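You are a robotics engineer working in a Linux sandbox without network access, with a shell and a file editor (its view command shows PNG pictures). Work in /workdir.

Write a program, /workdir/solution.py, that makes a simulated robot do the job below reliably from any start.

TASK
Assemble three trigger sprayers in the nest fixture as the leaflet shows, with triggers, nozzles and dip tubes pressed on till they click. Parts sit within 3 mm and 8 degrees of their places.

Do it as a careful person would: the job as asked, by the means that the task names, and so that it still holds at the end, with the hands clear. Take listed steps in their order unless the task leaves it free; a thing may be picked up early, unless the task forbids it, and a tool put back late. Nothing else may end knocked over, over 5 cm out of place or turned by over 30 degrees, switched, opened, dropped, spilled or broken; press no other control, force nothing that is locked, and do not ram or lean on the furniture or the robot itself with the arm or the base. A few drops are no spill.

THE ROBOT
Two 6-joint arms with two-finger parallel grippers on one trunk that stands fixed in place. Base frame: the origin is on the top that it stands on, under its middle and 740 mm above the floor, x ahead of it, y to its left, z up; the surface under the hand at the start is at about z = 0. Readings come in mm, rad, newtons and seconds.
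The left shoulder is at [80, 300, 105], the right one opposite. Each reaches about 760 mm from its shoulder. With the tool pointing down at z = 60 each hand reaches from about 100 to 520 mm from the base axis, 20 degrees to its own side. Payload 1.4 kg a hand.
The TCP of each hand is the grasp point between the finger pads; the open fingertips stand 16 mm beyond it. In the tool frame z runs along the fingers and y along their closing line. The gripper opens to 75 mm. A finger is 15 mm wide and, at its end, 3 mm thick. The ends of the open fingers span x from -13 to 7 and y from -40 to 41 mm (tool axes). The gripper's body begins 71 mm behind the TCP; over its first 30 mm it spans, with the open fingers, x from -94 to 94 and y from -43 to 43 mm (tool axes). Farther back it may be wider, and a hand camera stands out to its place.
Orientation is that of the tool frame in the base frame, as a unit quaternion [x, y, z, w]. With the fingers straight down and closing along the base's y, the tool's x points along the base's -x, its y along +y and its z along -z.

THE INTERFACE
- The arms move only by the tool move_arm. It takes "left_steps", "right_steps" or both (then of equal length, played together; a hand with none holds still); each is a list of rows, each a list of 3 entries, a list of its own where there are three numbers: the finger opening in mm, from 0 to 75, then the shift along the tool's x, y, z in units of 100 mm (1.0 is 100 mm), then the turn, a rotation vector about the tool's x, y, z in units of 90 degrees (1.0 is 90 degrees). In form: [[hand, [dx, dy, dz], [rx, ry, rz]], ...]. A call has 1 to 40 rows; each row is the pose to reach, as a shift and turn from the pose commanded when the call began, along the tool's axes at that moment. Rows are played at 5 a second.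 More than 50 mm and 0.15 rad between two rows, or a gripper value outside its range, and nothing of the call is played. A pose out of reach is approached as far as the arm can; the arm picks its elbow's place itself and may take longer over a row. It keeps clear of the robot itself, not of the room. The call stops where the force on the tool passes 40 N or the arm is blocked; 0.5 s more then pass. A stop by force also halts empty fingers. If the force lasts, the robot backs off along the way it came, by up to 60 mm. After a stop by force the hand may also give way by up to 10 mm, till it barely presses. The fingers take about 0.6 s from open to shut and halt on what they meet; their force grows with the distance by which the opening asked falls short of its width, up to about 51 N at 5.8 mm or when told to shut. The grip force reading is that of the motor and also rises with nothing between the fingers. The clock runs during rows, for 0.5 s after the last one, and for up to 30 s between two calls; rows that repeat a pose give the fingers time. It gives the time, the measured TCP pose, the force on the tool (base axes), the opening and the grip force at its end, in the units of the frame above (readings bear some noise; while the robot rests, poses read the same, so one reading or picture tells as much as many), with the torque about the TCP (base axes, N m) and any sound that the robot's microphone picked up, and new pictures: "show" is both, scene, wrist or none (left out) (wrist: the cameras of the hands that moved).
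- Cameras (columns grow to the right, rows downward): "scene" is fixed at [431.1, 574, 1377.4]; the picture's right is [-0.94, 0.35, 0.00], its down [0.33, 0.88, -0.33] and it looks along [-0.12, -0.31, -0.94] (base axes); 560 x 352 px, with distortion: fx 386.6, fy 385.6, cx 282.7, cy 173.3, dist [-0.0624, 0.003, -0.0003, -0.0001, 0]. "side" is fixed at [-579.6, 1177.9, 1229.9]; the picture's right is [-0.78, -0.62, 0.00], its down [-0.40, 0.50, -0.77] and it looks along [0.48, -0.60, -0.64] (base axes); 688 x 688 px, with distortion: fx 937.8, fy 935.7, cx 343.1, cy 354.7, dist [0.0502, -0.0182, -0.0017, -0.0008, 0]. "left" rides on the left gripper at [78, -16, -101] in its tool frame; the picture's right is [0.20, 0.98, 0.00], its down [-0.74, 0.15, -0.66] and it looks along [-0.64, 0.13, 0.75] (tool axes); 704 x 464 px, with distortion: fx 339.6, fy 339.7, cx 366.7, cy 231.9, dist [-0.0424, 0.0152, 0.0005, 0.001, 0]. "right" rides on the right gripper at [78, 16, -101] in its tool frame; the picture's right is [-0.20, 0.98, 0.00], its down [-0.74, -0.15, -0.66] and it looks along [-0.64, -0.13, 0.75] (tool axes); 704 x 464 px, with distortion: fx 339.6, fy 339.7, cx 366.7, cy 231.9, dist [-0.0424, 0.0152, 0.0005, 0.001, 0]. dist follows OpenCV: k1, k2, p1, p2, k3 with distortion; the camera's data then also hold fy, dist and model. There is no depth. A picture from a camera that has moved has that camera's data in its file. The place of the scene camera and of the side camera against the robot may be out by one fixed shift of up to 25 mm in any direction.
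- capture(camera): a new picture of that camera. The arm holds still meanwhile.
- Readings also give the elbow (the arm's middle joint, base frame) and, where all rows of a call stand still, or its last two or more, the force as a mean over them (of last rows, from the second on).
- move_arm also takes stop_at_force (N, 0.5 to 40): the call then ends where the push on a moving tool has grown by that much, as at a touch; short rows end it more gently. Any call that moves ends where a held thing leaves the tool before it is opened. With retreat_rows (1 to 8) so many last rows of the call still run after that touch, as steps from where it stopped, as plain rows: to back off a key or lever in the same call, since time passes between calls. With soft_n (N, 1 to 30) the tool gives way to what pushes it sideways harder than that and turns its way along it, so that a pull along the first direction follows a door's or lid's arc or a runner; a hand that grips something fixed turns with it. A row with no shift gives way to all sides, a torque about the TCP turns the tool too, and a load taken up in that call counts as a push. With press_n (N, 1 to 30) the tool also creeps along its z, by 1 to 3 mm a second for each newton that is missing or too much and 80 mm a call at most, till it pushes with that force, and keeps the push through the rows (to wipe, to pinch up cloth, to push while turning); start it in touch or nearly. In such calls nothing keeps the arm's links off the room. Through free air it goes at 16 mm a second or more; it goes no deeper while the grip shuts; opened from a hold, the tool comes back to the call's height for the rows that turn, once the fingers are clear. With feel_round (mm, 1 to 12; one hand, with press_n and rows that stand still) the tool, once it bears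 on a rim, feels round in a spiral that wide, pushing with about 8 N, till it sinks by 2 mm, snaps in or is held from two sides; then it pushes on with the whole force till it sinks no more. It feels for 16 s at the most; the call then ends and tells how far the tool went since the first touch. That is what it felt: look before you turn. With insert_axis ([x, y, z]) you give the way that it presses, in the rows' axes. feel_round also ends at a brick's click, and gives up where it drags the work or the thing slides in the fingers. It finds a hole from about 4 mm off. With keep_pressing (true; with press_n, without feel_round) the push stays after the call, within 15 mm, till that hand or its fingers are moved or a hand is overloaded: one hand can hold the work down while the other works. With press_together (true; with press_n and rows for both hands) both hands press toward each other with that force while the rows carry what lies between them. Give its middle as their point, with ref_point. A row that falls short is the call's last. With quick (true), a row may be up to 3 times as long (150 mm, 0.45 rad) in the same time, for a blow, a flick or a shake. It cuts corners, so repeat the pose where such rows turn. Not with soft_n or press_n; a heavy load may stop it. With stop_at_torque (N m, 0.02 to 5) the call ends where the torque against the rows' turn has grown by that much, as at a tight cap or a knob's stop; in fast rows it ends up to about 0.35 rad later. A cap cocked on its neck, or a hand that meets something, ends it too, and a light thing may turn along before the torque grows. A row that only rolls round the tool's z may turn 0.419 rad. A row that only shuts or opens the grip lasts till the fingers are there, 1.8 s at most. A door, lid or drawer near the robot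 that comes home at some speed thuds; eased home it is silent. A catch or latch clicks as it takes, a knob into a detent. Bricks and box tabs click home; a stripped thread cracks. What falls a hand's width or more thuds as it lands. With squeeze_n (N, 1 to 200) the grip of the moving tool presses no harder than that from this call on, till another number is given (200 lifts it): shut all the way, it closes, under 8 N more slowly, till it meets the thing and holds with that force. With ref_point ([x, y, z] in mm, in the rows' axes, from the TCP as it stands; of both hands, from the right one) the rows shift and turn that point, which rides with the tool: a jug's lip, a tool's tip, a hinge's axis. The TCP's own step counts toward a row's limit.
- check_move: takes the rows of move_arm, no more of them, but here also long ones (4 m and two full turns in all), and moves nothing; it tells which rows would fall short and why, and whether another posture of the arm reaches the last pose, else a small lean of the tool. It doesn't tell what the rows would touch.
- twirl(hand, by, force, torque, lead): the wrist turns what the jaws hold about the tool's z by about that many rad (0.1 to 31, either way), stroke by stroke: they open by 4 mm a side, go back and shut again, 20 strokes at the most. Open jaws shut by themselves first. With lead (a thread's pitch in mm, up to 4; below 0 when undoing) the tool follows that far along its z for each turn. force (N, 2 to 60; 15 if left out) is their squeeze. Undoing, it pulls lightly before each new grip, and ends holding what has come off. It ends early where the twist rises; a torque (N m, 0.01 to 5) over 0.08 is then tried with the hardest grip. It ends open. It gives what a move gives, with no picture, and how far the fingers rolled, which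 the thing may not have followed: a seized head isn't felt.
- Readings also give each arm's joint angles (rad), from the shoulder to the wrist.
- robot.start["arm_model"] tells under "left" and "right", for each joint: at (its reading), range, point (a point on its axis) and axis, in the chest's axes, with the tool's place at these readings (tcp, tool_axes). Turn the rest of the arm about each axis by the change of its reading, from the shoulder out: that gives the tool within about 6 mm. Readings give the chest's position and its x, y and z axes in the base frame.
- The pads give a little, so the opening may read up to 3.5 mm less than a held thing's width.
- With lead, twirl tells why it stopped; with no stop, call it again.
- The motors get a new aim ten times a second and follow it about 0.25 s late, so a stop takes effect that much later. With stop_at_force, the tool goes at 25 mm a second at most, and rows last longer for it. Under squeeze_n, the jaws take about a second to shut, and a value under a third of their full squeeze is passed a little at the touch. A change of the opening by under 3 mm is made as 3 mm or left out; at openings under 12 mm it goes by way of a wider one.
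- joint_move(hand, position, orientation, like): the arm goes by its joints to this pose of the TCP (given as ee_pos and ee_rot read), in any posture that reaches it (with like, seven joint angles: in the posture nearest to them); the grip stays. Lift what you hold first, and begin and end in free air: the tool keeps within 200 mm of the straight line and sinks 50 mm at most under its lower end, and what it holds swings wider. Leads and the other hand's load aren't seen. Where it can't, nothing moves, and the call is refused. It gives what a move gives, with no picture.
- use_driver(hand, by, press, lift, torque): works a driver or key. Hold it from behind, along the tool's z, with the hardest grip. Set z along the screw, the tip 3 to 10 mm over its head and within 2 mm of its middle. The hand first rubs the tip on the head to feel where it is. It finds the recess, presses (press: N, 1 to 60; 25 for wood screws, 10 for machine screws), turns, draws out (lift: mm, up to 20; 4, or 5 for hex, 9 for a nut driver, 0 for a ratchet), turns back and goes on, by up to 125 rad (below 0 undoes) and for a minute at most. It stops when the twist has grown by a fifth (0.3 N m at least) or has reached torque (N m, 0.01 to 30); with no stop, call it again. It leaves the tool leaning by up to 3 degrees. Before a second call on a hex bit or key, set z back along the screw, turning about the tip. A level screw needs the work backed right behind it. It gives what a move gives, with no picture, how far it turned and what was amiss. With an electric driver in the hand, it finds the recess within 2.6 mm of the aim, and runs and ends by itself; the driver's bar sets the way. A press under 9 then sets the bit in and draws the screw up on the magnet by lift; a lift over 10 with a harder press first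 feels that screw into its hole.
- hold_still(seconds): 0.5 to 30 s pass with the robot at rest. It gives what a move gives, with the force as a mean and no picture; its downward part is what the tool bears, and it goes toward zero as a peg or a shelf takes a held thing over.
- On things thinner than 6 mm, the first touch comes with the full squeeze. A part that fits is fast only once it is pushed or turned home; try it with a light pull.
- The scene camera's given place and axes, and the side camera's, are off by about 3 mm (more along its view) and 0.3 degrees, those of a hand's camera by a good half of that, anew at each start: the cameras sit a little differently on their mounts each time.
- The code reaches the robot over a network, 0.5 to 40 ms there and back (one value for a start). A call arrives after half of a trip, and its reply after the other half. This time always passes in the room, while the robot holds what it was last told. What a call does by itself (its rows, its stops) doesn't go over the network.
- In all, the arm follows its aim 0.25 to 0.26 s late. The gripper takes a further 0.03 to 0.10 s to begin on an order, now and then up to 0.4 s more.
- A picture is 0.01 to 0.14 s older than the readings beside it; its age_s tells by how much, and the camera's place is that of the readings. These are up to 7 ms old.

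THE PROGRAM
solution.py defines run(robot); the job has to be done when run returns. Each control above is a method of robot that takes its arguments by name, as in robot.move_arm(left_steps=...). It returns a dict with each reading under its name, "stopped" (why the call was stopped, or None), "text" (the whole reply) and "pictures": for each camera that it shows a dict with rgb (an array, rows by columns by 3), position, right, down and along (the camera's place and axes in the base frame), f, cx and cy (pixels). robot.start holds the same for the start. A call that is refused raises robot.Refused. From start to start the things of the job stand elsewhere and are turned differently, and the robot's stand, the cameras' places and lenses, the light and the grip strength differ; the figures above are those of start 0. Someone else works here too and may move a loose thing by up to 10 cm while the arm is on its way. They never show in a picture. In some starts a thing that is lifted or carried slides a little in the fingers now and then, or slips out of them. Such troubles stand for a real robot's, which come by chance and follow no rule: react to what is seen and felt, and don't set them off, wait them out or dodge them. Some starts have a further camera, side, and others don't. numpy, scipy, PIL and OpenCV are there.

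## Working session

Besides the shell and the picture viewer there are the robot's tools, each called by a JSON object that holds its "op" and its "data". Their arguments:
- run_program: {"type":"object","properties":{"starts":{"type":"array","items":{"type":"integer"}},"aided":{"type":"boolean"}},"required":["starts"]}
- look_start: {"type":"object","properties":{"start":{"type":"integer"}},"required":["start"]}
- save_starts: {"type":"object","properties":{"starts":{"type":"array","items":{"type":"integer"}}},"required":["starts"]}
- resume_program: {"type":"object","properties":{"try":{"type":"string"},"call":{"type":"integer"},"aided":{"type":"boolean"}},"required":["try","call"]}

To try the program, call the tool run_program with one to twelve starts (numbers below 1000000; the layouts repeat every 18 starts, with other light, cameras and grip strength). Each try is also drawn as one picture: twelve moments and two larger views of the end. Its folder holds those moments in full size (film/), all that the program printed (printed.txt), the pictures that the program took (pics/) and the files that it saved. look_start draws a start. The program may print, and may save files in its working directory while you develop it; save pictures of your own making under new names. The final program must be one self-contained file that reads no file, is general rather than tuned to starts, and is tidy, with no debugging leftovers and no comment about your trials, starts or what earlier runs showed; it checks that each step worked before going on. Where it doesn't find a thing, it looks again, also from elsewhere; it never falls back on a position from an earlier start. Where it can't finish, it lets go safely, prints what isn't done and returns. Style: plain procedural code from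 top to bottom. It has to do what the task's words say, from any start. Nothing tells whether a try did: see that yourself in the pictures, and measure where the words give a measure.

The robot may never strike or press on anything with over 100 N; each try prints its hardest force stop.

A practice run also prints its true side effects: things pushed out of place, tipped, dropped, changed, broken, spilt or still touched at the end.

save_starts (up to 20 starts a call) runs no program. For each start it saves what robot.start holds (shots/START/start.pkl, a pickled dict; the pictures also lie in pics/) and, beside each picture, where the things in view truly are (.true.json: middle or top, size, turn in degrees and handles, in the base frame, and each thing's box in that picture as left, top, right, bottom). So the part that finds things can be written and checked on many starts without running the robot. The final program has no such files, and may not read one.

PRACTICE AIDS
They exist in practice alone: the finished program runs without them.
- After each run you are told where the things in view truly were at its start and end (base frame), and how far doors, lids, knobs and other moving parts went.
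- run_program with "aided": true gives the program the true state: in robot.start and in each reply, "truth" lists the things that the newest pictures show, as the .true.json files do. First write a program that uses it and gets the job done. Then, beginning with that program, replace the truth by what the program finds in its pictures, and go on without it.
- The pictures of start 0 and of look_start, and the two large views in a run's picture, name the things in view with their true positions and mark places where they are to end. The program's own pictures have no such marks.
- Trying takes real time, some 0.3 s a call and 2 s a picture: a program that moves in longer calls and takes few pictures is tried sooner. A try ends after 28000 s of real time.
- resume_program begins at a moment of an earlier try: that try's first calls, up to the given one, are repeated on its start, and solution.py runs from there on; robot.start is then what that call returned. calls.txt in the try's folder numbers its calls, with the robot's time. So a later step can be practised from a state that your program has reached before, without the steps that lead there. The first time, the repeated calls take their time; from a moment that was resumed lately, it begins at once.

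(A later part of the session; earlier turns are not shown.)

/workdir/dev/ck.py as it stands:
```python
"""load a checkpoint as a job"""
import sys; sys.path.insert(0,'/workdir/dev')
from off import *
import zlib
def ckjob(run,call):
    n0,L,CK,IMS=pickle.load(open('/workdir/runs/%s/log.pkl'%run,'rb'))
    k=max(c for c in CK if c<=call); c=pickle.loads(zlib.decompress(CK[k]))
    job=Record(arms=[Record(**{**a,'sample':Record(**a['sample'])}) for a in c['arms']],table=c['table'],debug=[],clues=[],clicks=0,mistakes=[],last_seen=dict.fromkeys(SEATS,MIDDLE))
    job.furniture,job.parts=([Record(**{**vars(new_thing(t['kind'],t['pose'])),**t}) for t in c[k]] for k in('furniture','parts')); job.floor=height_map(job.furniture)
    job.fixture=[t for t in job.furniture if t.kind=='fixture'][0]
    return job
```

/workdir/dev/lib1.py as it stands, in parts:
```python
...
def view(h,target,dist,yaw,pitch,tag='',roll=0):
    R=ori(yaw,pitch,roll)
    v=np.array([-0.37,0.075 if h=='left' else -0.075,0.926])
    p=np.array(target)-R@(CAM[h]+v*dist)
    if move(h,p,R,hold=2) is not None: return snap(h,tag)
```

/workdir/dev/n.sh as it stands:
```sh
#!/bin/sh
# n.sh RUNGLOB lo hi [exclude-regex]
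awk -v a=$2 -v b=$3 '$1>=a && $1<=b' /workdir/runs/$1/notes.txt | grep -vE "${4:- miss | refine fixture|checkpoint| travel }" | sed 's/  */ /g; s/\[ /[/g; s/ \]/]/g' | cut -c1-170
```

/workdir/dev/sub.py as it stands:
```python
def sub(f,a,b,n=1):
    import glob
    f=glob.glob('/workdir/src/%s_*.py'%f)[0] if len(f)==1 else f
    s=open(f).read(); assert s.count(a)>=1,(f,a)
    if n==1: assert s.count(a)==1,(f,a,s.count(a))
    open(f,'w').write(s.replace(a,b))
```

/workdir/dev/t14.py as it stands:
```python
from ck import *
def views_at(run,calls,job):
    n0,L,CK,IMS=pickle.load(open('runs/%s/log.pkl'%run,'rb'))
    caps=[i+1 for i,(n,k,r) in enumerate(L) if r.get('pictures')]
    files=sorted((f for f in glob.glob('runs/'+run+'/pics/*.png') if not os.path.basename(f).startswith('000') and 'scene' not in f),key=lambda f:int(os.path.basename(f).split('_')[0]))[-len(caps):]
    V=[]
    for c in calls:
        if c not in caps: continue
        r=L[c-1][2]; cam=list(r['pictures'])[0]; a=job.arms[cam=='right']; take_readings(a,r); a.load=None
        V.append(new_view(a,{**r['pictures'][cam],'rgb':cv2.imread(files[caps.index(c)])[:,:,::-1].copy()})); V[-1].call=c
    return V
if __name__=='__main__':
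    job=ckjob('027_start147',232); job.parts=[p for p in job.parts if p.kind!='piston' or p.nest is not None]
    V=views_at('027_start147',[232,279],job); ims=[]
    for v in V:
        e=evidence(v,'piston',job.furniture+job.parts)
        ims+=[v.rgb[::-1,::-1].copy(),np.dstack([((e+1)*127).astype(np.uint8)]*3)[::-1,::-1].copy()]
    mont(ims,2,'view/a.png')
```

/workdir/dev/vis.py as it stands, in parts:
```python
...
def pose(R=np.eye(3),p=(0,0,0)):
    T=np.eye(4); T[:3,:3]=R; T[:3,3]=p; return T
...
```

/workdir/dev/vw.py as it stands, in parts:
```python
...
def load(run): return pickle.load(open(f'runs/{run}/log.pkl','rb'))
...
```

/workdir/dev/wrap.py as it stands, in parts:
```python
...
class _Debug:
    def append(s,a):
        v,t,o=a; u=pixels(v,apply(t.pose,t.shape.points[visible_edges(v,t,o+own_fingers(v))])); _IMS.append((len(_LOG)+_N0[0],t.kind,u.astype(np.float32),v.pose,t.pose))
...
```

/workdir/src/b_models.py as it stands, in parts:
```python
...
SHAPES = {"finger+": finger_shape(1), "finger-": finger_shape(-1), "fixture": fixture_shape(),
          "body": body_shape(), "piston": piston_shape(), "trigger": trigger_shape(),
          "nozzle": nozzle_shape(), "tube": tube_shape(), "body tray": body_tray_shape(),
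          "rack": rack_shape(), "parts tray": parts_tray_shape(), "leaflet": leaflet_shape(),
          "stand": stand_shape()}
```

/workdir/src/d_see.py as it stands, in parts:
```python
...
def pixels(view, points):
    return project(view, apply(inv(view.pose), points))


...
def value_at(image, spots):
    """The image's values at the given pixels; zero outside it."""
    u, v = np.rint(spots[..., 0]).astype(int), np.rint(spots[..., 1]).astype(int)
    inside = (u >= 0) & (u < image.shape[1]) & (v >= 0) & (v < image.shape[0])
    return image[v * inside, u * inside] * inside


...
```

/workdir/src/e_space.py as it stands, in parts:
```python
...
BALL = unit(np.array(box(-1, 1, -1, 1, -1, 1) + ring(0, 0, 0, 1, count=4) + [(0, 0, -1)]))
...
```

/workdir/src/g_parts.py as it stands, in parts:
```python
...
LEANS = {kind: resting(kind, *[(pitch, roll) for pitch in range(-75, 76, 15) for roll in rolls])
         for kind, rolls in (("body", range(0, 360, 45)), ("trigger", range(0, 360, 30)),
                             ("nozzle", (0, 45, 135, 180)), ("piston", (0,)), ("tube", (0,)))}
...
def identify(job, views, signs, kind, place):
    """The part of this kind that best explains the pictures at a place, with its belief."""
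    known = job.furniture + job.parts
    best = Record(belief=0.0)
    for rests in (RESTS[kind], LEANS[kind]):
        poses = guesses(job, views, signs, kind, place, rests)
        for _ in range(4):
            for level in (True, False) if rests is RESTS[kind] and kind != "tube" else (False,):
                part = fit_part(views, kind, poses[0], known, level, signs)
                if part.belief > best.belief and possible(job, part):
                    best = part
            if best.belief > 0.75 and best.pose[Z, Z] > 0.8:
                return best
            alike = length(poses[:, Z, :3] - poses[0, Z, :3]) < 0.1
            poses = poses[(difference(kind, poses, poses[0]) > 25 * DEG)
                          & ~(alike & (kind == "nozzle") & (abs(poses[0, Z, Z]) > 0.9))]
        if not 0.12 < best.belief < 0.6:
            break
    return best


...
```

View /workdir/view/a.png

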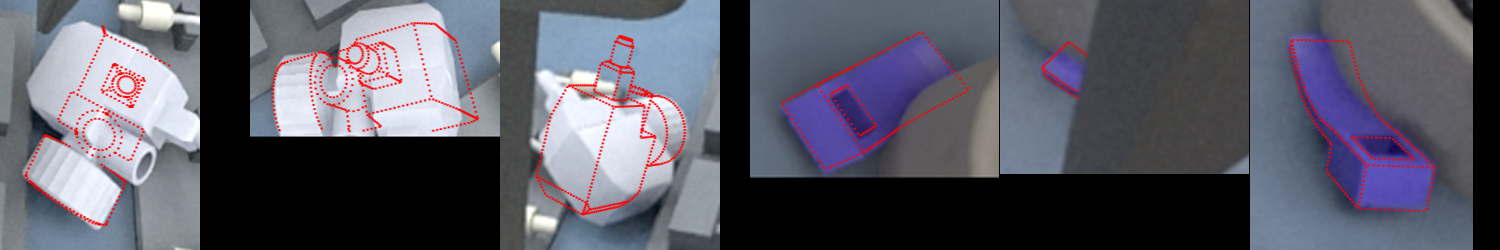

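```bash
cd /workdir; grep -n -i -A4 '"stand"' src/b_models.py src/e_space.py | head -50; cat src/e_space.py src/i_plan.py
```

```text
src/b_models.py:203:          "stand": stand_shape()}
src/b_models.py-204-
src/b_models.py-205-

# ---------------------------------------------------------------- keeping clear

MAP_CORNER, MAP_SIZE = np.array([-300, -800]), np.array([1200, 1800])
MARGINS = (1.5, 3, 6, 13)       # sideways room that the height maps allow for
LEVERS = np.array([300, 300, 300, 150, 120, 60])    # about how far each joint moves the hand
PARKED = (65, 230, 165, 10)


def skin(solid, spacing):
    """Points spread over the faces and edges of a convex solid."""
    hull = ConvexHull(np.array(solid, float))
    mix = np.array([(a, b, 24 - a - b) for a in range(25) for b in range(25 - a)]) / 24
    points = (mix @ hull.points[hull.simplices]).reshape(-1, 3)
    planes = np.unique(hull.equations.round(2) + 0.0, axis=0, return_index=True)[1]
    faces = np.abs(points @ hull.equations[planes, :3].T + hull.equations[planes, 3]) < 0.01
    points, kept = points[np.argsort(-faces.sum(1), kind="stable")], []
    while len(points):
        kept.append(points[0])
        points = points[length(points - points[0]) > spacing]
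    return np.array(kept)


def finger_skin():
    levels = [rect(back, front, inner, outer, z) for z, back, front, inner, outer in FINGER]
    return np.vstack([levels[0], skin(levels[0] + levels[1], 5), skin(levels[1] + levels[4], 10)])


FINGER_SKIN = finger_skin()
PALM_SKIN = np.vstack([skin(box(-96, 12, -47, 47, -100, -60), 14),
                       skin(box(-80, -8, -36, 36, -200, -100), 20),
                       skin(box(10, 72, -28, 28, -128, -108), 16),
                       skin(box(70, 102, -32, 32, -126, -93), 12)])
BALL = unit(np.array(box(-1, 1, -1, 1, -1, 1) + ring(0, 0, 0, 1, count=4) + [(0, 0, -1)]))
HAND_BALLS = np.array([         # x, y, z, radius; y's share of the opening and of the arm's side
    (84, 0, -115, 13, 0, -21), (-20, 0, -77, 46, 0, 0), (-68, 6, -74, 28, 0.5, 0),
    (-76, -5, -68, 23, -0.5, 0), (-18, -4, -24, 23, 0.5, 0), (-13, 12, -34, 34, -0.5, 0)])


def height_map(things):
    """The height of the tallest thing over each square mm of the table."""
    heights = np.zeros(MAP_SIZE, np.uint8)
    for thing in things:
        for solid, planes in zip(thing.shape.solids, thing.shape.planes):
            cells = apply(thing.pose, solid)[:, :2] - MAP_CORNER
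            low, high = np.clip([cells.min(0), cells.max(0) + 2], 0, MAP_SIZE).astype(int)
            x, y = np.ogrid[low[X]:high[X], low[Y]:high[Y]]
            top, bottom = 255.0, -1.0
            for a, b, c, d in planes @ inv(thing.pose):
                z = (0.3 - d - a * (x + MAP_CORNER[X]) - b * (y + MAP_CORNER[Y]))
                if c > -1e-3:
                    top = np.minimum(top, z / max(c, 1e-3))
                else:
                    bottom = np.maximum(bottom, z / c)
            patch = heights[low[X]:high[X], low[Y]:high[Y]]
            patch[:] = np.maximum(patch, np.where(top >= np.minimum(bottom, 255), top, 0))
    return heights


def obstacles(job, without=None):
    """Height maps of all that is known, widened by each of the margins."""
    heights = np.maximum(job.floor, height_map([p for p in job.parts if p is not without]))
    return np.array([cv2.dilate(heights, (np.hypot(*np.ogrid[-13:14, -13:14]) <= margin)
                                .astype(np.uint8)) for margin in MARGINS])


def cells_of(points):
    cells = np.clip((points[..., :2] - MAP_CORNER + 0.5).astype(int), 0, MAP_SIZE - 1)
    return cells[..., X], cells[..., Y]


def elbow_room(arm, frames, opening):
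    """How far the hand and wrist stay from the robot's mast, its feet and both upper arms."""
    y = 300 * arm.side
    joints = [frame[:, None, :3, 3] for frame in frames]
    across = np.reshape(opening, (-1, 1)) * HAND_BALLS[:, 4] + arm.side * HAND_BALLS[:, 5]
    centres = np.hstack([apply(frames[6], HAND_BALLS[:, :3] + across[..., None] * [0, 1, 0]),
                         *joints[3:5]])
    rooms = []
    for start, end, radius in (
            ((33, 0, 0), (-5, 0, 91), 36), ((-5, 0, 91), (-96, 0, 400), 24),
            *[((60, foot - 71, 48), (60, foot + 71, 48), 41) for foot in (y, -y)],
            ((60, -y, 110), (60, -y, 370), 65), (joints[1], joints[2], 46)):
        rod, out = np.subtract(end, start), centres - start
        share = np.clip((out * rod).sum(-1) / length(rod) ** 2, 0, 1)
        rooms.append(length(out - share[..., None] * rod) - radius - [*HAND_BALLS[:, 3], 42, 42])
    return np.min(rooms, (0, 2))


def headroom(maps, arm, q, opening, load=None):
    """How far the hand stays above things, for each row of joint angles and each margin."""
    frames = [arm.base @ frame for frame in links(arm, q)]
    fingers = FINGER_SKIN + np.reshape(opening, (-1, 1, 1)) * [0, 0.5, 0]
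    fine = apply(frames[6], np.hstack([fingers, fingers * [1, -1, 1]]))
    fine[..., Z] -= np.tile(np.interp(FINGER_SKIN[:, Z], (-60, TIP), (3, 0)), 2)
    if load is not None:
        fine = np.hstack([fine, apply(frames[6], load)])
    coarse = np.hstack([apply(frames[6], PALM_SKIN)]
                       + [frames[k][:, None, :3, 3] + 42 * BALL for k in (3, 4)])
    here, there = cells_of(fine), cells_of(coarse)
    rooms = np.minimum([(fine[..., Z] - heights[here]).min(1) for heights in maps], np.repeat(
        [(coarse[..., Z] - heights[there]).min(1) - 2 for heights in maps[2:]], 2, 0))
    return np.minimum(rooms, elbow_room(arm, frames, opening) + 3).T


def way_cost(maps, arm, stops, opening, load, ends):
    """The length of a way through joint angles, plus a toll where it comes close to things."""
    size = np.abs(np.diff(stops, axis=0)) @ LEVERS
    q = np.vstack([np.linspace(a, b, int(s / 16) + 2) for a, b, s in zip(stops, stops[1:], size)])
    tools = hand_at(arm, q)
    apart = np.min([length(gap(tools, end) * spread(1, 100)) for end in ends], 0)
    room = headroom(maps, arm, q, opening, load)[np.arange(len(q)), np.digitize(apart, (8, 20, 45))]
    return size.sum() + 1000 * max(0, (np.minimum(0.25 * apart, 14) - room).max())


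def raised(arm, q):
    """Postures above the given one and nearer to the shoulder."""
    T = hand_at(arm, q)
    foot = shift(60, 300 * arm.side) @ turn(Z, -arm.side * q[0])
    out, _, z = (inv(foot) @ T)[:3, 3]
    level = foot @ turn(Y, np.pi - np.array([20, 45]) * DEG) @ turn(Z, -arm.side * q[5])
    options = []
    for pull, height in ((0, z + 35), (0, 115), (40, 125), (0, 150), (100, 150), (out - 260, 165)):
        poses = np.array([T, *level])
        poses[:, :3, 3] = T[:3, 3] - pull * foot[:3, X] + [0, 0, max(0, height - z)]
        options += [option for option in reach(arm, poses) if leeway(arm, option) > 0.05][:2]
    return options


def travel(job, arm, goal, opening=None):
    """Go to the given joint angles round whatever stands in the way, with the other arm parked."""
    if leeway(arm, goal) < -0.15:
        return False
    for other in job.arms:
        if other is not arm:
            park(job, other)
    if opening is not None and opening < arm.opening:
        set_fingers(job, arm, opening, 1)   # the robot guards its body by the opening it starts with
    arm.opening = opening or arm.opening
    maps, start = obstacles(job), true_joints(arm)
    load = arm.load and apply(arm.load.held, arm.load.shape.points[::8])
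    common = max(arm.opening, arm.width), load, hand_at(arm, [start, goal])
    best = way_cost(maps, arm, [start, goal], *common), [goal]
    if best[0] > np.abs(goal - start) @ LEVERS + 1:
        ups, downs = ([(0, end)] + [(way_cost(maps, arm, [end, q], *common), q)
                                    for q in raised(arm, end)] for end in (start, goal))
        ways = [(a + b, np.abs(up - down) @ LEVERS, up, down) for a, up in ups for b, down in downs]
        for cost, size, up, down in sorted(ways, key=lambda way: way[0] + way[1]):
            if cost + size < best[0]:
                cost += way_cost(maps, arm, [up, down], *common)
                best = min(best, (cost, [up, down, goal]), key=lambda way: way[0])
    note("travel", arm.name, round(best[0]), len(best[1]))
    arm.parked = False
    return follow(job, arm, best[1])


def park(job, arm):
    if not arm.parked:
        arm.parked = True
        travel(job, arm, posture(arm, *PARKED))
        arm.parked = True



# ---------------------------------------------------------------- planning

def grip_family(centre, width, angles, depth, toll=0.0, axes=np.eye(4)):
    """Grips that close along the axes' y and lean by the angles about it, either way round.

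    The fingertips reach depth beyond the centre.
    """
    poses = shift(*centre) @ axes @ turn(Y, np.pi - np.array(angles) * DEG) @ shift(z=depth - TIP)
    return [(pose @ turn(Z, flip), width, toll) for pose in poses for flip in (0, np.pi)]


def grip_table(*families):
    poses, widths, tolls = map(np.array, zip(*sum(families, [])))
    return Record(poses=poses, widths=widths, tolls=tolls)


ROUND = np.arange(-175, 180, 10)
ACROSS = ROUND[np.abs(np.sin(ROUND * DEG)) > 0.5]
ACROSS_DEPTH = (3.7 - 6 * np.abs(np.cos(ACROSS * DEG))) / np.abs(np.sin(ACROSS * DEG))
GRIPS = {
    "body": grip_table(
        grip_family((-4, 0, 27), 27, ROUND, 5), grip_family((3, 0, 28), 27, ROUND, 4, 1),
        grip_family((-10.5, 0, 27), 63, ROUND, 4, 3, turn(Z, np.pi / 2)),
        grip_family((-33.5, 0, COLLAR), 30.8, ROUND, 4, 5),
        grip_family((POST, 0, 54), 9.9, range(-60, 61, 10), 3, 8),
        grip_family((POST, 0, 55), 9.9, range(-60, 61, 10), 2, 8, turn(Z, np.pi / 2))),
    "piston": grip_table(
        grip_family((0, 0, 17.5), 9.6, range(-30, 41, 10), 2.5),
        grip_family((0, 0, 17.5), 9.6, [50], 2.5, 3),
        grip_family((0, 0, 2.5), 9.6, range(150, 231, 20), 2.5, 3),
        grip_family((0, 0, 10), 9.6, ACROSS, ACROSS_DEPTH, 3),
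        grip_family((0, 0, 10), 20, [0], 2.5, 6, turn(X, np.pi / 2))),
    "trigger": grip_table(
        grip_family((0, 0, 7), 16.7, ROUND - 2, 3),
        grip_family((0, 0, 8), 16.7, ROUND - 2, 2, 2),
        grip_family((0, 0, 6.1), 12.3, ROUND, 3, 3, turn(X, np.pi / 2)),
        grip_family((-16, 0, 10.2), 16.7, ROUND[::2], 3, 7),
        grip_family((-30, 0, 16.5), 16.7, ROUND[::2], 1, 12)),
    "nozzle": grip_table(
        grip_family((0, 0, 8), 17, ROUND, 4.5), grip_family((0, 0, 8), 17, ROUND, 2.3, 1)),
    "tube": grip_table(
        grip_family((-15.8, 0, 0), 11.8, (38, 42), 0.3),
        grip_family((-14.1, 0, 0), 11.8, range(-30, 31, 10), 2, 3),
        grip_family((-42, 0, 0), 4, range(-30, 31, 15), 2, 12))}


def pinches(part):
    """Grips from above across any side of a part as it lies, which will do for moving it away."""
    heights = height_map([part])
    points = np.column_stack([np.argwhere(heights) + MAP_CORNER, heights[heights > 0]])
    foot = shift(*points.mean(0)[:2], apply(part.pose, part.shape.corners)[:, Z].min() + 1.2)
    grips = []
    for yaw, lean, slide in np.mgrid[0:360:15, -20:21:10, -2:3].reshape(3, -1).T:
        tips = (foot @ turn(Z, yaw * DEG) @ shift(slide * part.shape.radius / 5, 0, abs(lean) / 10)
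                @ turn(Y, np.pi - lean * DEG))
        x, y, z = apply(inv(tips), points).T
        met, near = ((0.85 * z - 6 - more < x) & (x < 6 + more) & (z < more) for more in (-1, 2))
        if met.any() and 3 < np.ptp(y[met]) <= np.ptp(y[near]) < 75 - PLAY:
            low, high = y[met].min(), y[met].max()
            skew = np.abs(x[met & (y < low + 1), None] - x[met & (y > high - 1)]).min()
            toll = 6 + abs(slide) + np.ptp(y[near]) - (high - low) + 15 * skew / (high - low)
            grips.append((inv(part.pose) @ tips @ shift(0, (low + high) / 2, -TIP), high - low, toll))
    return grip_table(grips)


def put_table(kind, *groups):
    """Ways to set a part down. Each group is a rest, then poses from which it tips into that."""
    sizes = [len(group) for group in groups]
    return Record(poses=resting(kind, *sum(groups, [])),
                  ends=np.repeat(np.cumsum([0, *sizes[:-1]]), sizes))


PUTS = {"body": put_table("body", [(0, 0), (0, 10), (0, -10)], [(-27.3, 0)],
                          [(2.2, 90)], [(2.2, -90)]),
        "piston": put_table("piston", [(0, 0), (8, 0), (-8, 0)], [(90, 0), (115, 0)]),
        "trigger": put_table("trigger", [(-33.5, 0), (0, 0), (40, 0), (-33.5, 35), (-33.5, -35)],
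                             [(90, 0), (80, 0)], [(0, 90)], [(0, -90)], [(15.5, 180)]),
        "nozzle": put_table("nozzle", [(0, 0), (20, 0), (-20, 0)], [(90, 0), (110, 0)]),
        "tube": put_table("tube", [(-2.6, 0)])}
SYMMETRY = {kind: turn(Z, np.arange(0, 360, {"piston": 15, "nozzle": 90}.get(kind, 360)) * DEG)
            for kind in GRIPS}

# A part's pose on the body and the way in; how far short of that pose it first meets the
# body, is surely guided, and needs to be carried no further; and whether it must click.
SEATS = {kind: Record(pose=shift(*place), way=np.array(way), entry=entry, guided=guided,
                      spare=spare, clicks=clicks)
         for kind, place, way, entry, guided, spare, clicks in (
             ("body", (0, 0, 0), (0, 0, -1), 17, 4, 0.3, False),
             ("piston", (BORE, 0, 35), (0, 0, -1), 14.2, 8, 2.5, False),
             ("trigger", (POST, 0, 47.7), (0, 0, -1), 22.6, 6.5, 0.3, True),
             ("nozzle", (POST, 0, 60.3), (0, 0, -1), 10, 5.5, 0.3, True),
             ("tube", (-34.3, 0, COLLAR + 0.9), (1, 0, 0), 7.6, 4.5, 0, True))}
NARROW = 5                      # the opening at which the fingertips sweep a part along
PLAY = 10                       # how much wider than a part the fingers open
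TRANSFER = 12.0                 # the cost of setting a part down and taking it anew


def seated(job, kind, nest):
    return next((part for part in job.parts if part.kind == kind and part.nest == nest), None)


def seat_pose(job, kind, nest):
    if kind == "body":
        return job.fixture.pose @ shift(4.6, (nest - 1) * NEST_PITCH, PLATE)
    return seated(job, "body", nest).pose @ SEATS[kind].pose


def way_out(tools):
    """Up, as far as that is along the faces of the fingers."""
    closing = tools[..., :3, Y]
    return unit([0, 0, 1] - closing * closing[..., Z:])


def moved(T, by):
    return shift(*np.moveaxis(by, -1, 0)) @ T


def hand_costs(maps, arm, tools, openings, clearances):
    """How awkward each hand pose is; infinite where it can't be had or be left by a clearance."""
    q = reach(arm, tools)
    slack = np.min([leeway(arm, reach(arm, moved(tools, by / 6)))
                    for by in [np.zeros(3), *clearances]], 0)
    openings = [np.minimum(opening, np.full(len(tools), 75)) for opening in openings]
    costs = np.full(len(tools), np.inf)
    usable = np.flatnonzero((slack > 0.04) & (np.abs(tools[:, Z, Y]) < 0.7))
    for some in np.array_split(usable, len(usable) // 400 + 1) if len(usable) else ():
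        room = np.min([headroom(maps, arm, q[some], opening[some]) for opening in openings], 0)
        elbows = elbow_room(arm, links(arm, q[some] - arm.error[:6]), openings[0][some])
        lean = np.hypot(np.pi - q[some, 1:4].sum(1) - 12 * DEG, q[some, 4] - np.pi / 2)
        costs[some] = (np.where(room[:, 0] < 0.6, np.inf, (room[:, 1:] < 0.6) @ [4, 1.5, 0.5])
                       + 20 * np.maximum(0.2 - slack[some], 0) + (lean / (25 * DEG)) ** 2
                       + np.interp(elbows, (-3, 8, 16, 30), (30, 8, 2, 0))
                       + np.maximum(-arm.side * tools[some, Y, 3] - 110, 0) / 15
                       + (q[some, 5] / 2) ** 2)
        for tool, toll in arm.failures:
            costs[some] += toll * np.exp(-length(gap(tools[some], tool) / spread(15, 0.3)) ** 2)
    return costs


def pick_costs(maps, arm, grips, poses, exact=False):
    """The cost of each grip on a part at each of the poses."""
    tools = poses[:, None] @ grips.poses
    costs = np.full(tools.shape[:2], np.inf)
    down = tools[..., Z, Z] < -0.55
    widths = np.broadcast_to(grips.widths, down.shape)[down]
    costs[down] = hand_costs(maps, arm, tools[down], [widths + PLAY, widths][:1 + exact],
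                             [30 * way_out(tools[down])])
    return costs + grips.tolls


def seat_costs(job, maps, arm, kind, nests, grips):
    """The cost of each grip for each turn in which a part may sit in each of the nests."""
    poses = np.array([seat_pose(job, kind, nest) @ SYMMETRY[kind] for nest in nests])
    out = -job.fixture.pose[:3, :3] @ SEATS[kind].way
    tools = moved(poses, out * (SEATS[kind].spare or 2.5))[:, :, None] @ grips.poses
    widths = np.broadcast_to(grips.widths, tools.shape[:3]).ravel()
    costs = hand_costs(maps, arm, tools.reshape(-1, 4, 4), [widths + PLAY, widths],
                       [out * (SEATS[kind].entry + 12), np.array([0, 0, 25])])
    return costs.reshape(tools.shape[:3]) + np.where(grips.tolls < 3, 0, np.inf)


def open_room(job, maps):
    """A map of how far the bare table reaches round each place."""
    return cv2.distanceTransform((job.table & (maps[0] == 0)).astype(np.uint8), cv2.DIST_L2, 5)


def free_places(job, maps, kind):
    """Poses on the table with room round them for setting a part down, in 16 turns each."""
    points = table_grid(10).reshape(-1, 3)
    room = open_room(job, maps)[cells_of(points)] - SHAPES[kind].radius
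    scores = np.minimum(room, 70) - 0.15 * length(points - [210, 0, 0]) - 500 * (room < 15)
    spots = []
    while not spots or len(spots) < 10 and scores.max() > -400:
        spots.append(points[scores.argmax()])
        scores[length(points - spots[-1]) < 90] = -999
    return (shift(*np.transpose(spots))[:, None] @ turn(Z, np.arange(16) * np.pi / 8)).reshape(-1, 4, 4)


def cheapest(job, part, grips, take, onward):
    """The plan that takes a part by the arm and grip with the least cost, now and later."""
    total = take + onward[:, None]
    side, k, g = np.unravel_index(total.argmin(), total.shape)
    return Record(part=part, cost=total.min(), take=take[side, k, g], choice=(side, g), nests=[],
                  arm=job.arms[side], alike=SYMMETRY[part.kind][k], grip=grips.poses[g],
                  width=grips.widths[g], put=None, stroke=None)


def plan_removal(job, part):
    """The cheapest way to take a part by any grip, so as to put it aside."""
    maps, plans = obstacles(job, part), []
    for grips, poses in ((GRIPS[part.kind], part.pose @ SYMMETRY[part.kind]),
                         (pinches(part), part.pose[None])):
        take = np.array([pick_costs(maps, arm, grips, poses, True) for arm in job.arms])
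        plans.append(cheapest(job, part, grips, take, np.zeros((2, 1))))
    return min(plans, key=lambda plan: plan.cost)


def plan_sweep(job, part):
    """The best stroke of the fingertips for pushing a hemmed-in part out into the open."""
    maps, middle = obstacles(job, part), middle_of(part)
    points = apply(part.pose, part.shape.points) - middle
    heading, yaw, lean, aside, high = np.mgrid[0:360:6, 90:271:90, -30:16:15, -5:6:5,
                                               0:2].reshape(5, -1)
    ways, sides = turn(Z, heading * DEG)[:, :3, :2].transpose(2, 0, 1)
    tips = middle + ways * ((points @ ways.T).min(0)[:, None] - 11) + sides * aside[:, None]
    tips[:, Z] += np.where(high, points[:, Z].max() - 6, points[:, Z].min() + 3.5)
    starts = moved(turn(Z, (heading + yaw) * DEG) @ turn(Y, np.pi + lean * DEG), tips)
    starts, strokes = starts @ shift(z=-TIP), np.arange(8, 150, 8)[:, None, None] * ways
    path = middle + points[::4] * [0.7, 0.7, 1] + strokes[:, :, None]
    free = np.mean(path[..., Z] < maps[0][cells_of(path)] - 2.0, 2) < 0.05
    room = open_room(job, maps)[cells_of(middle + strokes)]
    costs = []
    for arm in job.arms:
        along = np.full(free.shape, np.inf)
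        along[free] = hand_costs(maps, arm, moved(starts, strokes)[free], [NARROW], [])
        costs.append(hand_costs(obstacles(job), arm, starts, [NARROW], [np.array([0, 0, 30])])
                     + np.maximum.accumulate(along) + 3 * high + np.abs(aside)
                     + np.interp(room, (0, 10, 35), (70, 25, 0)))
    side, far, k = np.unravel_index(np.argmin(costs), np.shape(costs))
    return Record(part=part, cost=np.min(costs) if np.min(costs) < 70 else np.inf, put=None,
                  arm=job.arms[side], alike=np.eye(4), grip=inv(part.pose) @ starts[k], width=0,
                  stroke=strokes[far, k])


def plan_moves(job, part, nests):
    """The cheapest way to get a part to one of the nests, by way of the table if need be.

    It gives the arm and grip to take it with and, unless it then goes straight to its
    seat, how to set it down.
    """
    kind, grips, puts, maps = part.kind, GRIPS[part.kind], PUTS[part.kind], obstacles(job, part)
    take = np.array([pick_costs(maps, arm, grips, part.pose @ SYMMETRY[kind], True)
                     for arm in job.arms])
    if kind == "tube" and part.pose[Z, 3] > 15:
        take += 3 * TRANSFER * (grips.tolls < 3)    # the rack's post crowds the grips that seat it
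    direct = np.array([seat_costs(job, maps, arm, kind, nests, grips).min((0, 1))
                       for arm in job.arms])
    onward, costs, fold = direct, [], min(len(SYMMETRY[kind]), 16)
    places = free_places(job, maps, kind) @ puts.poses[:, None]
    for count, enough in ((1, 2 * TRANSFER), (len(places), 5 * TRANSFER)):
        if (take + onward[:, None]).min() < enough or np.isinf(take.min() + direct.min()):
            break
        costs += [[pick_costs(maps, arm, grips, poses) for arm in job.arms]
                  for poses in places[len(costs):count]]
        for _ in range(4):
            left = (costs + onward[:, None]).min((1, 3))
            upright = left[0].reshape(-1, fold, 16 // fold)
            upright[:] = upright.min(1, keepdims=True)
            left = left[puts.ends[:count]] + 3 * (puts.ends != np.arange(len(places)))[:count, None]
            put = costs + left[:, None, :, None] + TRANSFER
            onward = np.minimum(direct, put.min((0, 2)))
    plan = cheapest(job, part, grips, take, onward)
    plan.nests, (side, g) = nests, plan.choice
    if onward[side, g] < direct[side, g]:
        i, j = np.unravel_index(put[:, side, :, g].argmin(), put[:, side, :, g].shape)
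        plan.put = Record(part=places[puts.ends[i], j], tool=places[i, j] @ plan.grip)
    return plan
```

```bash
cd /workdir; grep -n -A12 'def stand_shape' src/b_models.py; cat > dev/p.py <<'E'
from sub import *
sub('g','''    known = job.furniture + job.parts
    best = Record(belief=0.0)
''','''    known, core = job.furniture + job.parts, place + 0.2 * SHAPES[kind].radius * BALL
    striking = np.mean([value_at(signs[id(view.rgb)], pixels(view, core)) for view in views]) > 0.5
    best = Record(belief=0.0)
''')
sub('g','''        if not 0.12 < best.belief < 0.6:
''','''        if best.belief > 0.6 or (best.belief < 0.12 and not striking):
''')
E
cd dev && python3 p.py && cd .. && cat >> dev/t22.py <<'E'
job.parts.append(b); b.nest=None
for f in (plan_removal,plan_sweep): print(f.__name__, f(job,b).cost)
E
time OMP_NUM_THREADS=1 python3 dev/t22.py; dev/n.sh 030_start171 110 124
```

```text
144:def stand_shape():
145-    """The robot's mast and the feet of its arms."""
146-    return shape([lathe(Z, 0, 0, (0, 50), (38, 50))], bulk=[
147-        box(-40, 35, -32, 32, 38, 90), rect(-40, 25, -25, 25, 90) + rect(-150, -60, -25, 25, 400),
148-        *[box(25, 95, y - 100, y + 100, 0, 1.5) for y in (-300, 300)],
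149-        *[ring(60, y, 0, 36) + ring(66, y, 140, 46) for y in (-300, 300)]])
150-
151-
152-POST, BORE, COLLAR = 3.57, -14.46, 30.0     # a body's x of post and bore, and z of its collar
153-
154-
155-def body_shape():
156-    solids = [rect(-10.9, 16.3, -10, 10, 0) + rect(-11.9, 17.3, -13.5, 13.5, 4)
   [351. 394.  33.] [0.46 0.   0.89] True -0.39 [0.2  0.02 0.29 0.33] True -0.8 3.3
   [352. 394.  35.] [0.45 0.02 0.89] False -0.43 [0.21 0.02 0.29 0.33] False 2.9 5.9
   [345. 397.  35.] [-0. -0.  1.] True -0.68 [0.19 0.06 0.35 0.51] True -6.0 0.4
   [345. 397.  32.] [-0.04 -0.02  1.  ] False -0.79 [0.18 0.05 0.37 0.54] False -10.6 -3.3
   [348. 396.  31.] [-1. -0.  0.] True -0.7 [0.16 0.04 0.44 0.43] True -6.2 2.8
   [348. 396.  29.] [-1.   -0.01 -0.03] False -0.76 [0.16 0.04 0.46 0.43] True -8.1 0.9
   [349. 393.  32.] [-1.  0.  0.] True -0.72 [0.18 0.03 0.43 0.49] True -5.9 1.7
   [350. 393.  32.] [-1.   -0.    0.01] False -0.78 [0.17 0.03 0.43 0.48] True -6.2 1.7
   [347. 395.  27.] [0.33 0.71 0.62] False 0.17 [0.38 0.   0.08 0.13] True -2.8 1.5
   [344. 395.  23.] [0.29 0.94 0.16] False 0.28 [0.46 0.   0.01 0.17] True -1.6 3.1
   [354. 390.  25.] [ 0.3  -0.95 -0.01] False -0.26 [0.35 0.   0.21 0.4 ] True -0.9 4.6
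   [345. 393.  19.] [ 0.32  0.62 -0.71] False -0.13 [0.33 0.   0.13 0.32] False -21.3 -5.2
   [56.  2.  7.] [0.55 0.   0.83] True 0.71 [0.79 0.03 0.   0.09] False -37.9 -36.2
   [57.  2.  9.] [0.54 0.   0.84] False 0.66 [0.81 0.04 0.   0.1 ] False -35.9 -34.1
   [57.  1.  8.] [ 0. -1.  0.] True -0.27 [0.22 0.04 0.14 0.36] True -0.1 -0.1
   [55. -0.  5.] [ 0.06 -1.   -0.05] False -0.3 [0.24 0.03 0.15 0.36] False -5.6 -4.7
   [55. -1.  6.] [-0.27 -0.   -0.96] True -0.16 [0.26 0.05 0.08 0.34] False -38.0 -33.7
   [55. -1.  5.] [-0.29  0.02 -0.96] False -0.15 [0.31 0.04 0.08 0.34] False -38.3 -34.5
   [57. -1. 13.] [-0.  0.  1.] True -0.49 [0.25 0.21 0.17 0.4 ] False -38.0 -37.2
   [59.  0. 16.] [-0.08  0.07  0.99] False -0.4 [0.32 0.25 0.18 0.28] False -36.7 -24.2
plan_removal inf
plan_sweep inf
111 refine body 0.64 453.22 [-0.2 0.2 0.1 0.2 0.1 -0.1]
115 grip body [0.3 0.1 -0.4 0. 0. 0.1] 27.00 27.00 [-0.4 -0.5 0.]
116 refine body 0.63 436.89 [-0.2 0.1 0.6 -0.9 0.1 0.3]
116 held body 0.63 [-0.4 0.2 -0.4 -0.2 0.9 -0.2]
119 refine body 0.63 429.97 [0.4 -0. 0.2 0. -0.8 -0.]
119 held body 0.63 [-0.5 -0. -0.1 -0. -0.8 0.]
120 PUT ASIDE
122 refine body 0.59 442.74 [0.9 1.8 0.1 4.2 -2.1 0.]
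122 held body 0.59 [-2. -0.2 0.1 0.3 -4.7 -0.1]
123 in 7.00 [-0.6 -0.3 6.5] [0. 0.6 0.5]
124 in 4.67 [-0.7 -0.4 5.2] [0.3 -0.2 0.4]
real	0m10.903s
user	0m9.961s
sys	0m0.866s
```

```bash
cd /workdir; cat > dev/p.py <<'E'
from sub import *
sub('g','("body", range(0, 360, 45))','("body", range(0, 360, 20))')
E
cd dev && python3 p.py && cd ..; time OMP_NUM_THREADS=1 python3 dev/t22.py | sed -n 9,12p; sed -n 116,122p runs/030_start171/calls.txt | cut -c1-250; python3 dev/ov.py 030_start171 "119,188" 2 700 full
```

```text
   [345. 395.  26.] [0.3  0.86 0.41] False 0.6 [0.68 0.   0.   0.07] True -0.3 3.1
   [352. 390.  22.] [ 0.3  -0.83 -0.46] False -0.31 [0.31 0.   0.22 0.39] True 0.5 5.3
   [344. 395.  23.] [ 0.31  0.93 -0.19] False 0.07 [0.4  0.   0.05 0.28] True -2.5 3.3
   [353. 391.  27.] [ 0.31 -0.83  0.47] False -0.33 [0.3  0.   0.23 0.4 ] True -5.5 2.0
116 346.8 s move_arm
117 348.2 s move_arm
118 352.4 s move_arm
119 353.2 s move_arm
120 355.4 s move_arm
121 359.5 s move_arm
122 360.3 s move_arm
real	0m14.895s
user	0m12.737s
sys	0m2.149s
```

View /workdir/view/a.png

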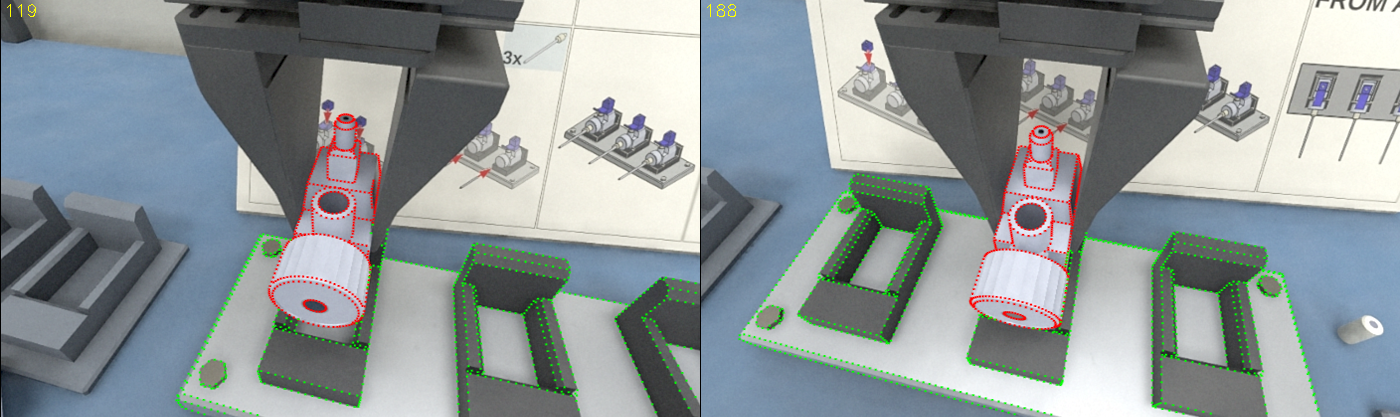

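```bash
cd /workdir; cat > dev/t23.py <<'E'
from t14 import *
run='030_start171'
n0,L,CK,IMS=pickle.load(open('runs/%s/log.pkl'%run,'rb'))
job=ckjob(run,105)
for t in job.furniture: print(t.kind,t.pose[:3,3].round(1),np.degrees(np.arctan2(t.pose[1,0],t.pose[0,0])).round(1))
for c in (117,118,119,120,121,186,187,188,189,190):
    n,k,r=L[c-1]
    s='left' if k.get('left_steps') else 'right'
    print(c,s,np.round(r[s+'_ee_pos']),np.round(r[s+'_wrist_force'],1),np.round(r[s+'_ft_torque'],2),np.round(r[s+'_joint angles'],2),r['stopped'])
for c in range(1,130):
    r=L[c-1][2]
    for t in r.get('truth',[]) or []:
        if 'leaf' in str(t).lower() and c in (119,64,4,5,6): print(c,t)
E
OMP_NUM_THREADS=1 python3 dev/t23.py; grep -n -B1 -A8 'def leaflet' src/b_models.py; grep -n '"leaflet"' src/*.py; ls runs/030_start171 runs/030_start171/film
```

```text
stand [0. 0. 0.] 0.0
leaflet [524.5 110.9   0. ] 6.9
parts tray [ 329.8 -124.8   -0. ] -0.0
fixture [426.5 150.1   0. ] -0.0
rack [275.  385.2  -0. ] -0.0
body tray [416.6 437.2  -0. ] -0.1
117 left [224. 512.  62.] [ 0.4  0.4 -1.3] [-0.02  0.    0.  ] [-0.78 -0.23  0.    2.31  0.66  1.96  0.75] None
118 left [433. 234.  86.] [-2.3  0.5  5.5] [ 0.03 -0.25  0.02] [0.15 0.47 0.   1.38 1.17 1.56 0.17] None
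119 left [433. 234.  86.] [-0.6  0.8  6.5] [ 0.02 -0.2   0.  ] [0.15 0.47 0.   1.38 1.17 1.56 0.17] None
120 left [430. 235.  82.] [-1.5 -0.9 22.9] [ 0.03 -0.62  0.03] [0.15 0.49 0.   1.37 1.18 1.55 0.16] None
121 left [115. 522.  65.] [ 0.7  1.4 -0.1] [-0.05  0.    0.03] [-1.32 -0.03  0.    2.09  1.02  1.55 -0.12] None
186 left [114. 509.  67.] [-0.6  0.4 -1. ] [ 0.06 -0.02  0.02] [-1.36 -0.39  0.    2.38  0.78  1.48 -0.17] None
187 left [435. 152.  89.] [-1.3  1.5  5.8] [ 0.1  -0.26  0.  ] [0.31 0.77 0.   0.92 1.49 1.5  0.33] None
188 left [435. 152.  89.] [ 1.9 -1.3  9.6] [ 0.11 -0.31  0.02] [0.31 0.77 0.   0.92 1.5  1.5  0.33] None
189 left [432. 151.  87.] [ 1.9  0.4 20. ] [ 0.16 -0.72 -0.01] [0.31 0.78 0.   0.92 1.5  1.5  0.33] None
190 left [152.  10.  66.] [ 1.  -2.2  0.4] [0.   0.04 0.03] [1.23 0.41 0.   1.59 1.24 1.52 0.06] None
5 {'name': 'leaflet', 'centre': [620.0, 123.0, 133.0], 'size': [420.0, 193.0, 265.0], 'yaw': -83.0, 'tilt': 0, 'foot_top_z': [0.0, 265.0]}
6 {'name': 'leaflet', 'centre': [620.0, 123.0, 133.0], 'size': [420.0, 193.0, 265.0], 'yaw': -83.0, 'tilt': 0, 'foot_top_z': [0.0, 265.0]}
64 {'name': 'leaflet', 'centre': [620.0, 123.0, 133.0], 'size': [420.0, 193.0, 265.0], 'yaw': -83.0, 'tilt': 0, 'foot_top_z': [0.0, 265.0]}
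119 {'name': 'leaflet', 'centre': [620.0, 123.0, 133.0], 'size': [420.0, 193.0, 265.0], 'yaw': -83.0, 'tilt': 0, 'foot_top_z': [0.0, 265.0]}
137-
138:def leaflet_shape():
139-    """The leaning card, from the middle of its lower edge."""
140-    return shape([rect(0, 3, -210, 210, 1) + rect(148, 151, -210, 210, 265),
141-                  box(0, 192, -210, 210, 0, 1)], step=6)
142-
143-
144-def stand_shape():
145-    """The robot's mast and the feet of its arms."""
146-    return shape([lathe(Z, 0, 0, (0, 50), (38, 50))], bulk=[
src/b_models.py:202:          "rack": rack_shape(), "parts tray": parts_tray_shape(), "leaflet": leaflet_shape(),
src/f_find.py:39:    back = 30 if kind == "leaflet" else high[X]
src/f_find.py:55:        solid = value_at(view.colours["light" if kind == "leaflet" else "solid"], spots) / 255
src/g_parts.py:48:        alike = silhouette(view, [t for t in known if t.kind in (*VIOLET, "leaflet")], 2)
src/h_survey.py:13:FURNITURE = ("leaflet", "parts tray", "fixture", "rack", "body tray")
src/h_survey.py:72:        leaflet = [thing for thing in job.furniture if thing.kind == "leaflet"]
runs/030_start171:
calls.txt
film
film.png
log.pkl
notes.txt
pics
printed.txt
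solution.py

runs/030_start171/film:
00_0s.png
01_45s.png
02_84s.png
03_178s.png
04_334s.png
05_527s.png
06_732s.png
07_1022s.png
08_1274s.png
09_1574s.png
10_1843s.png
11_2063s.png
```

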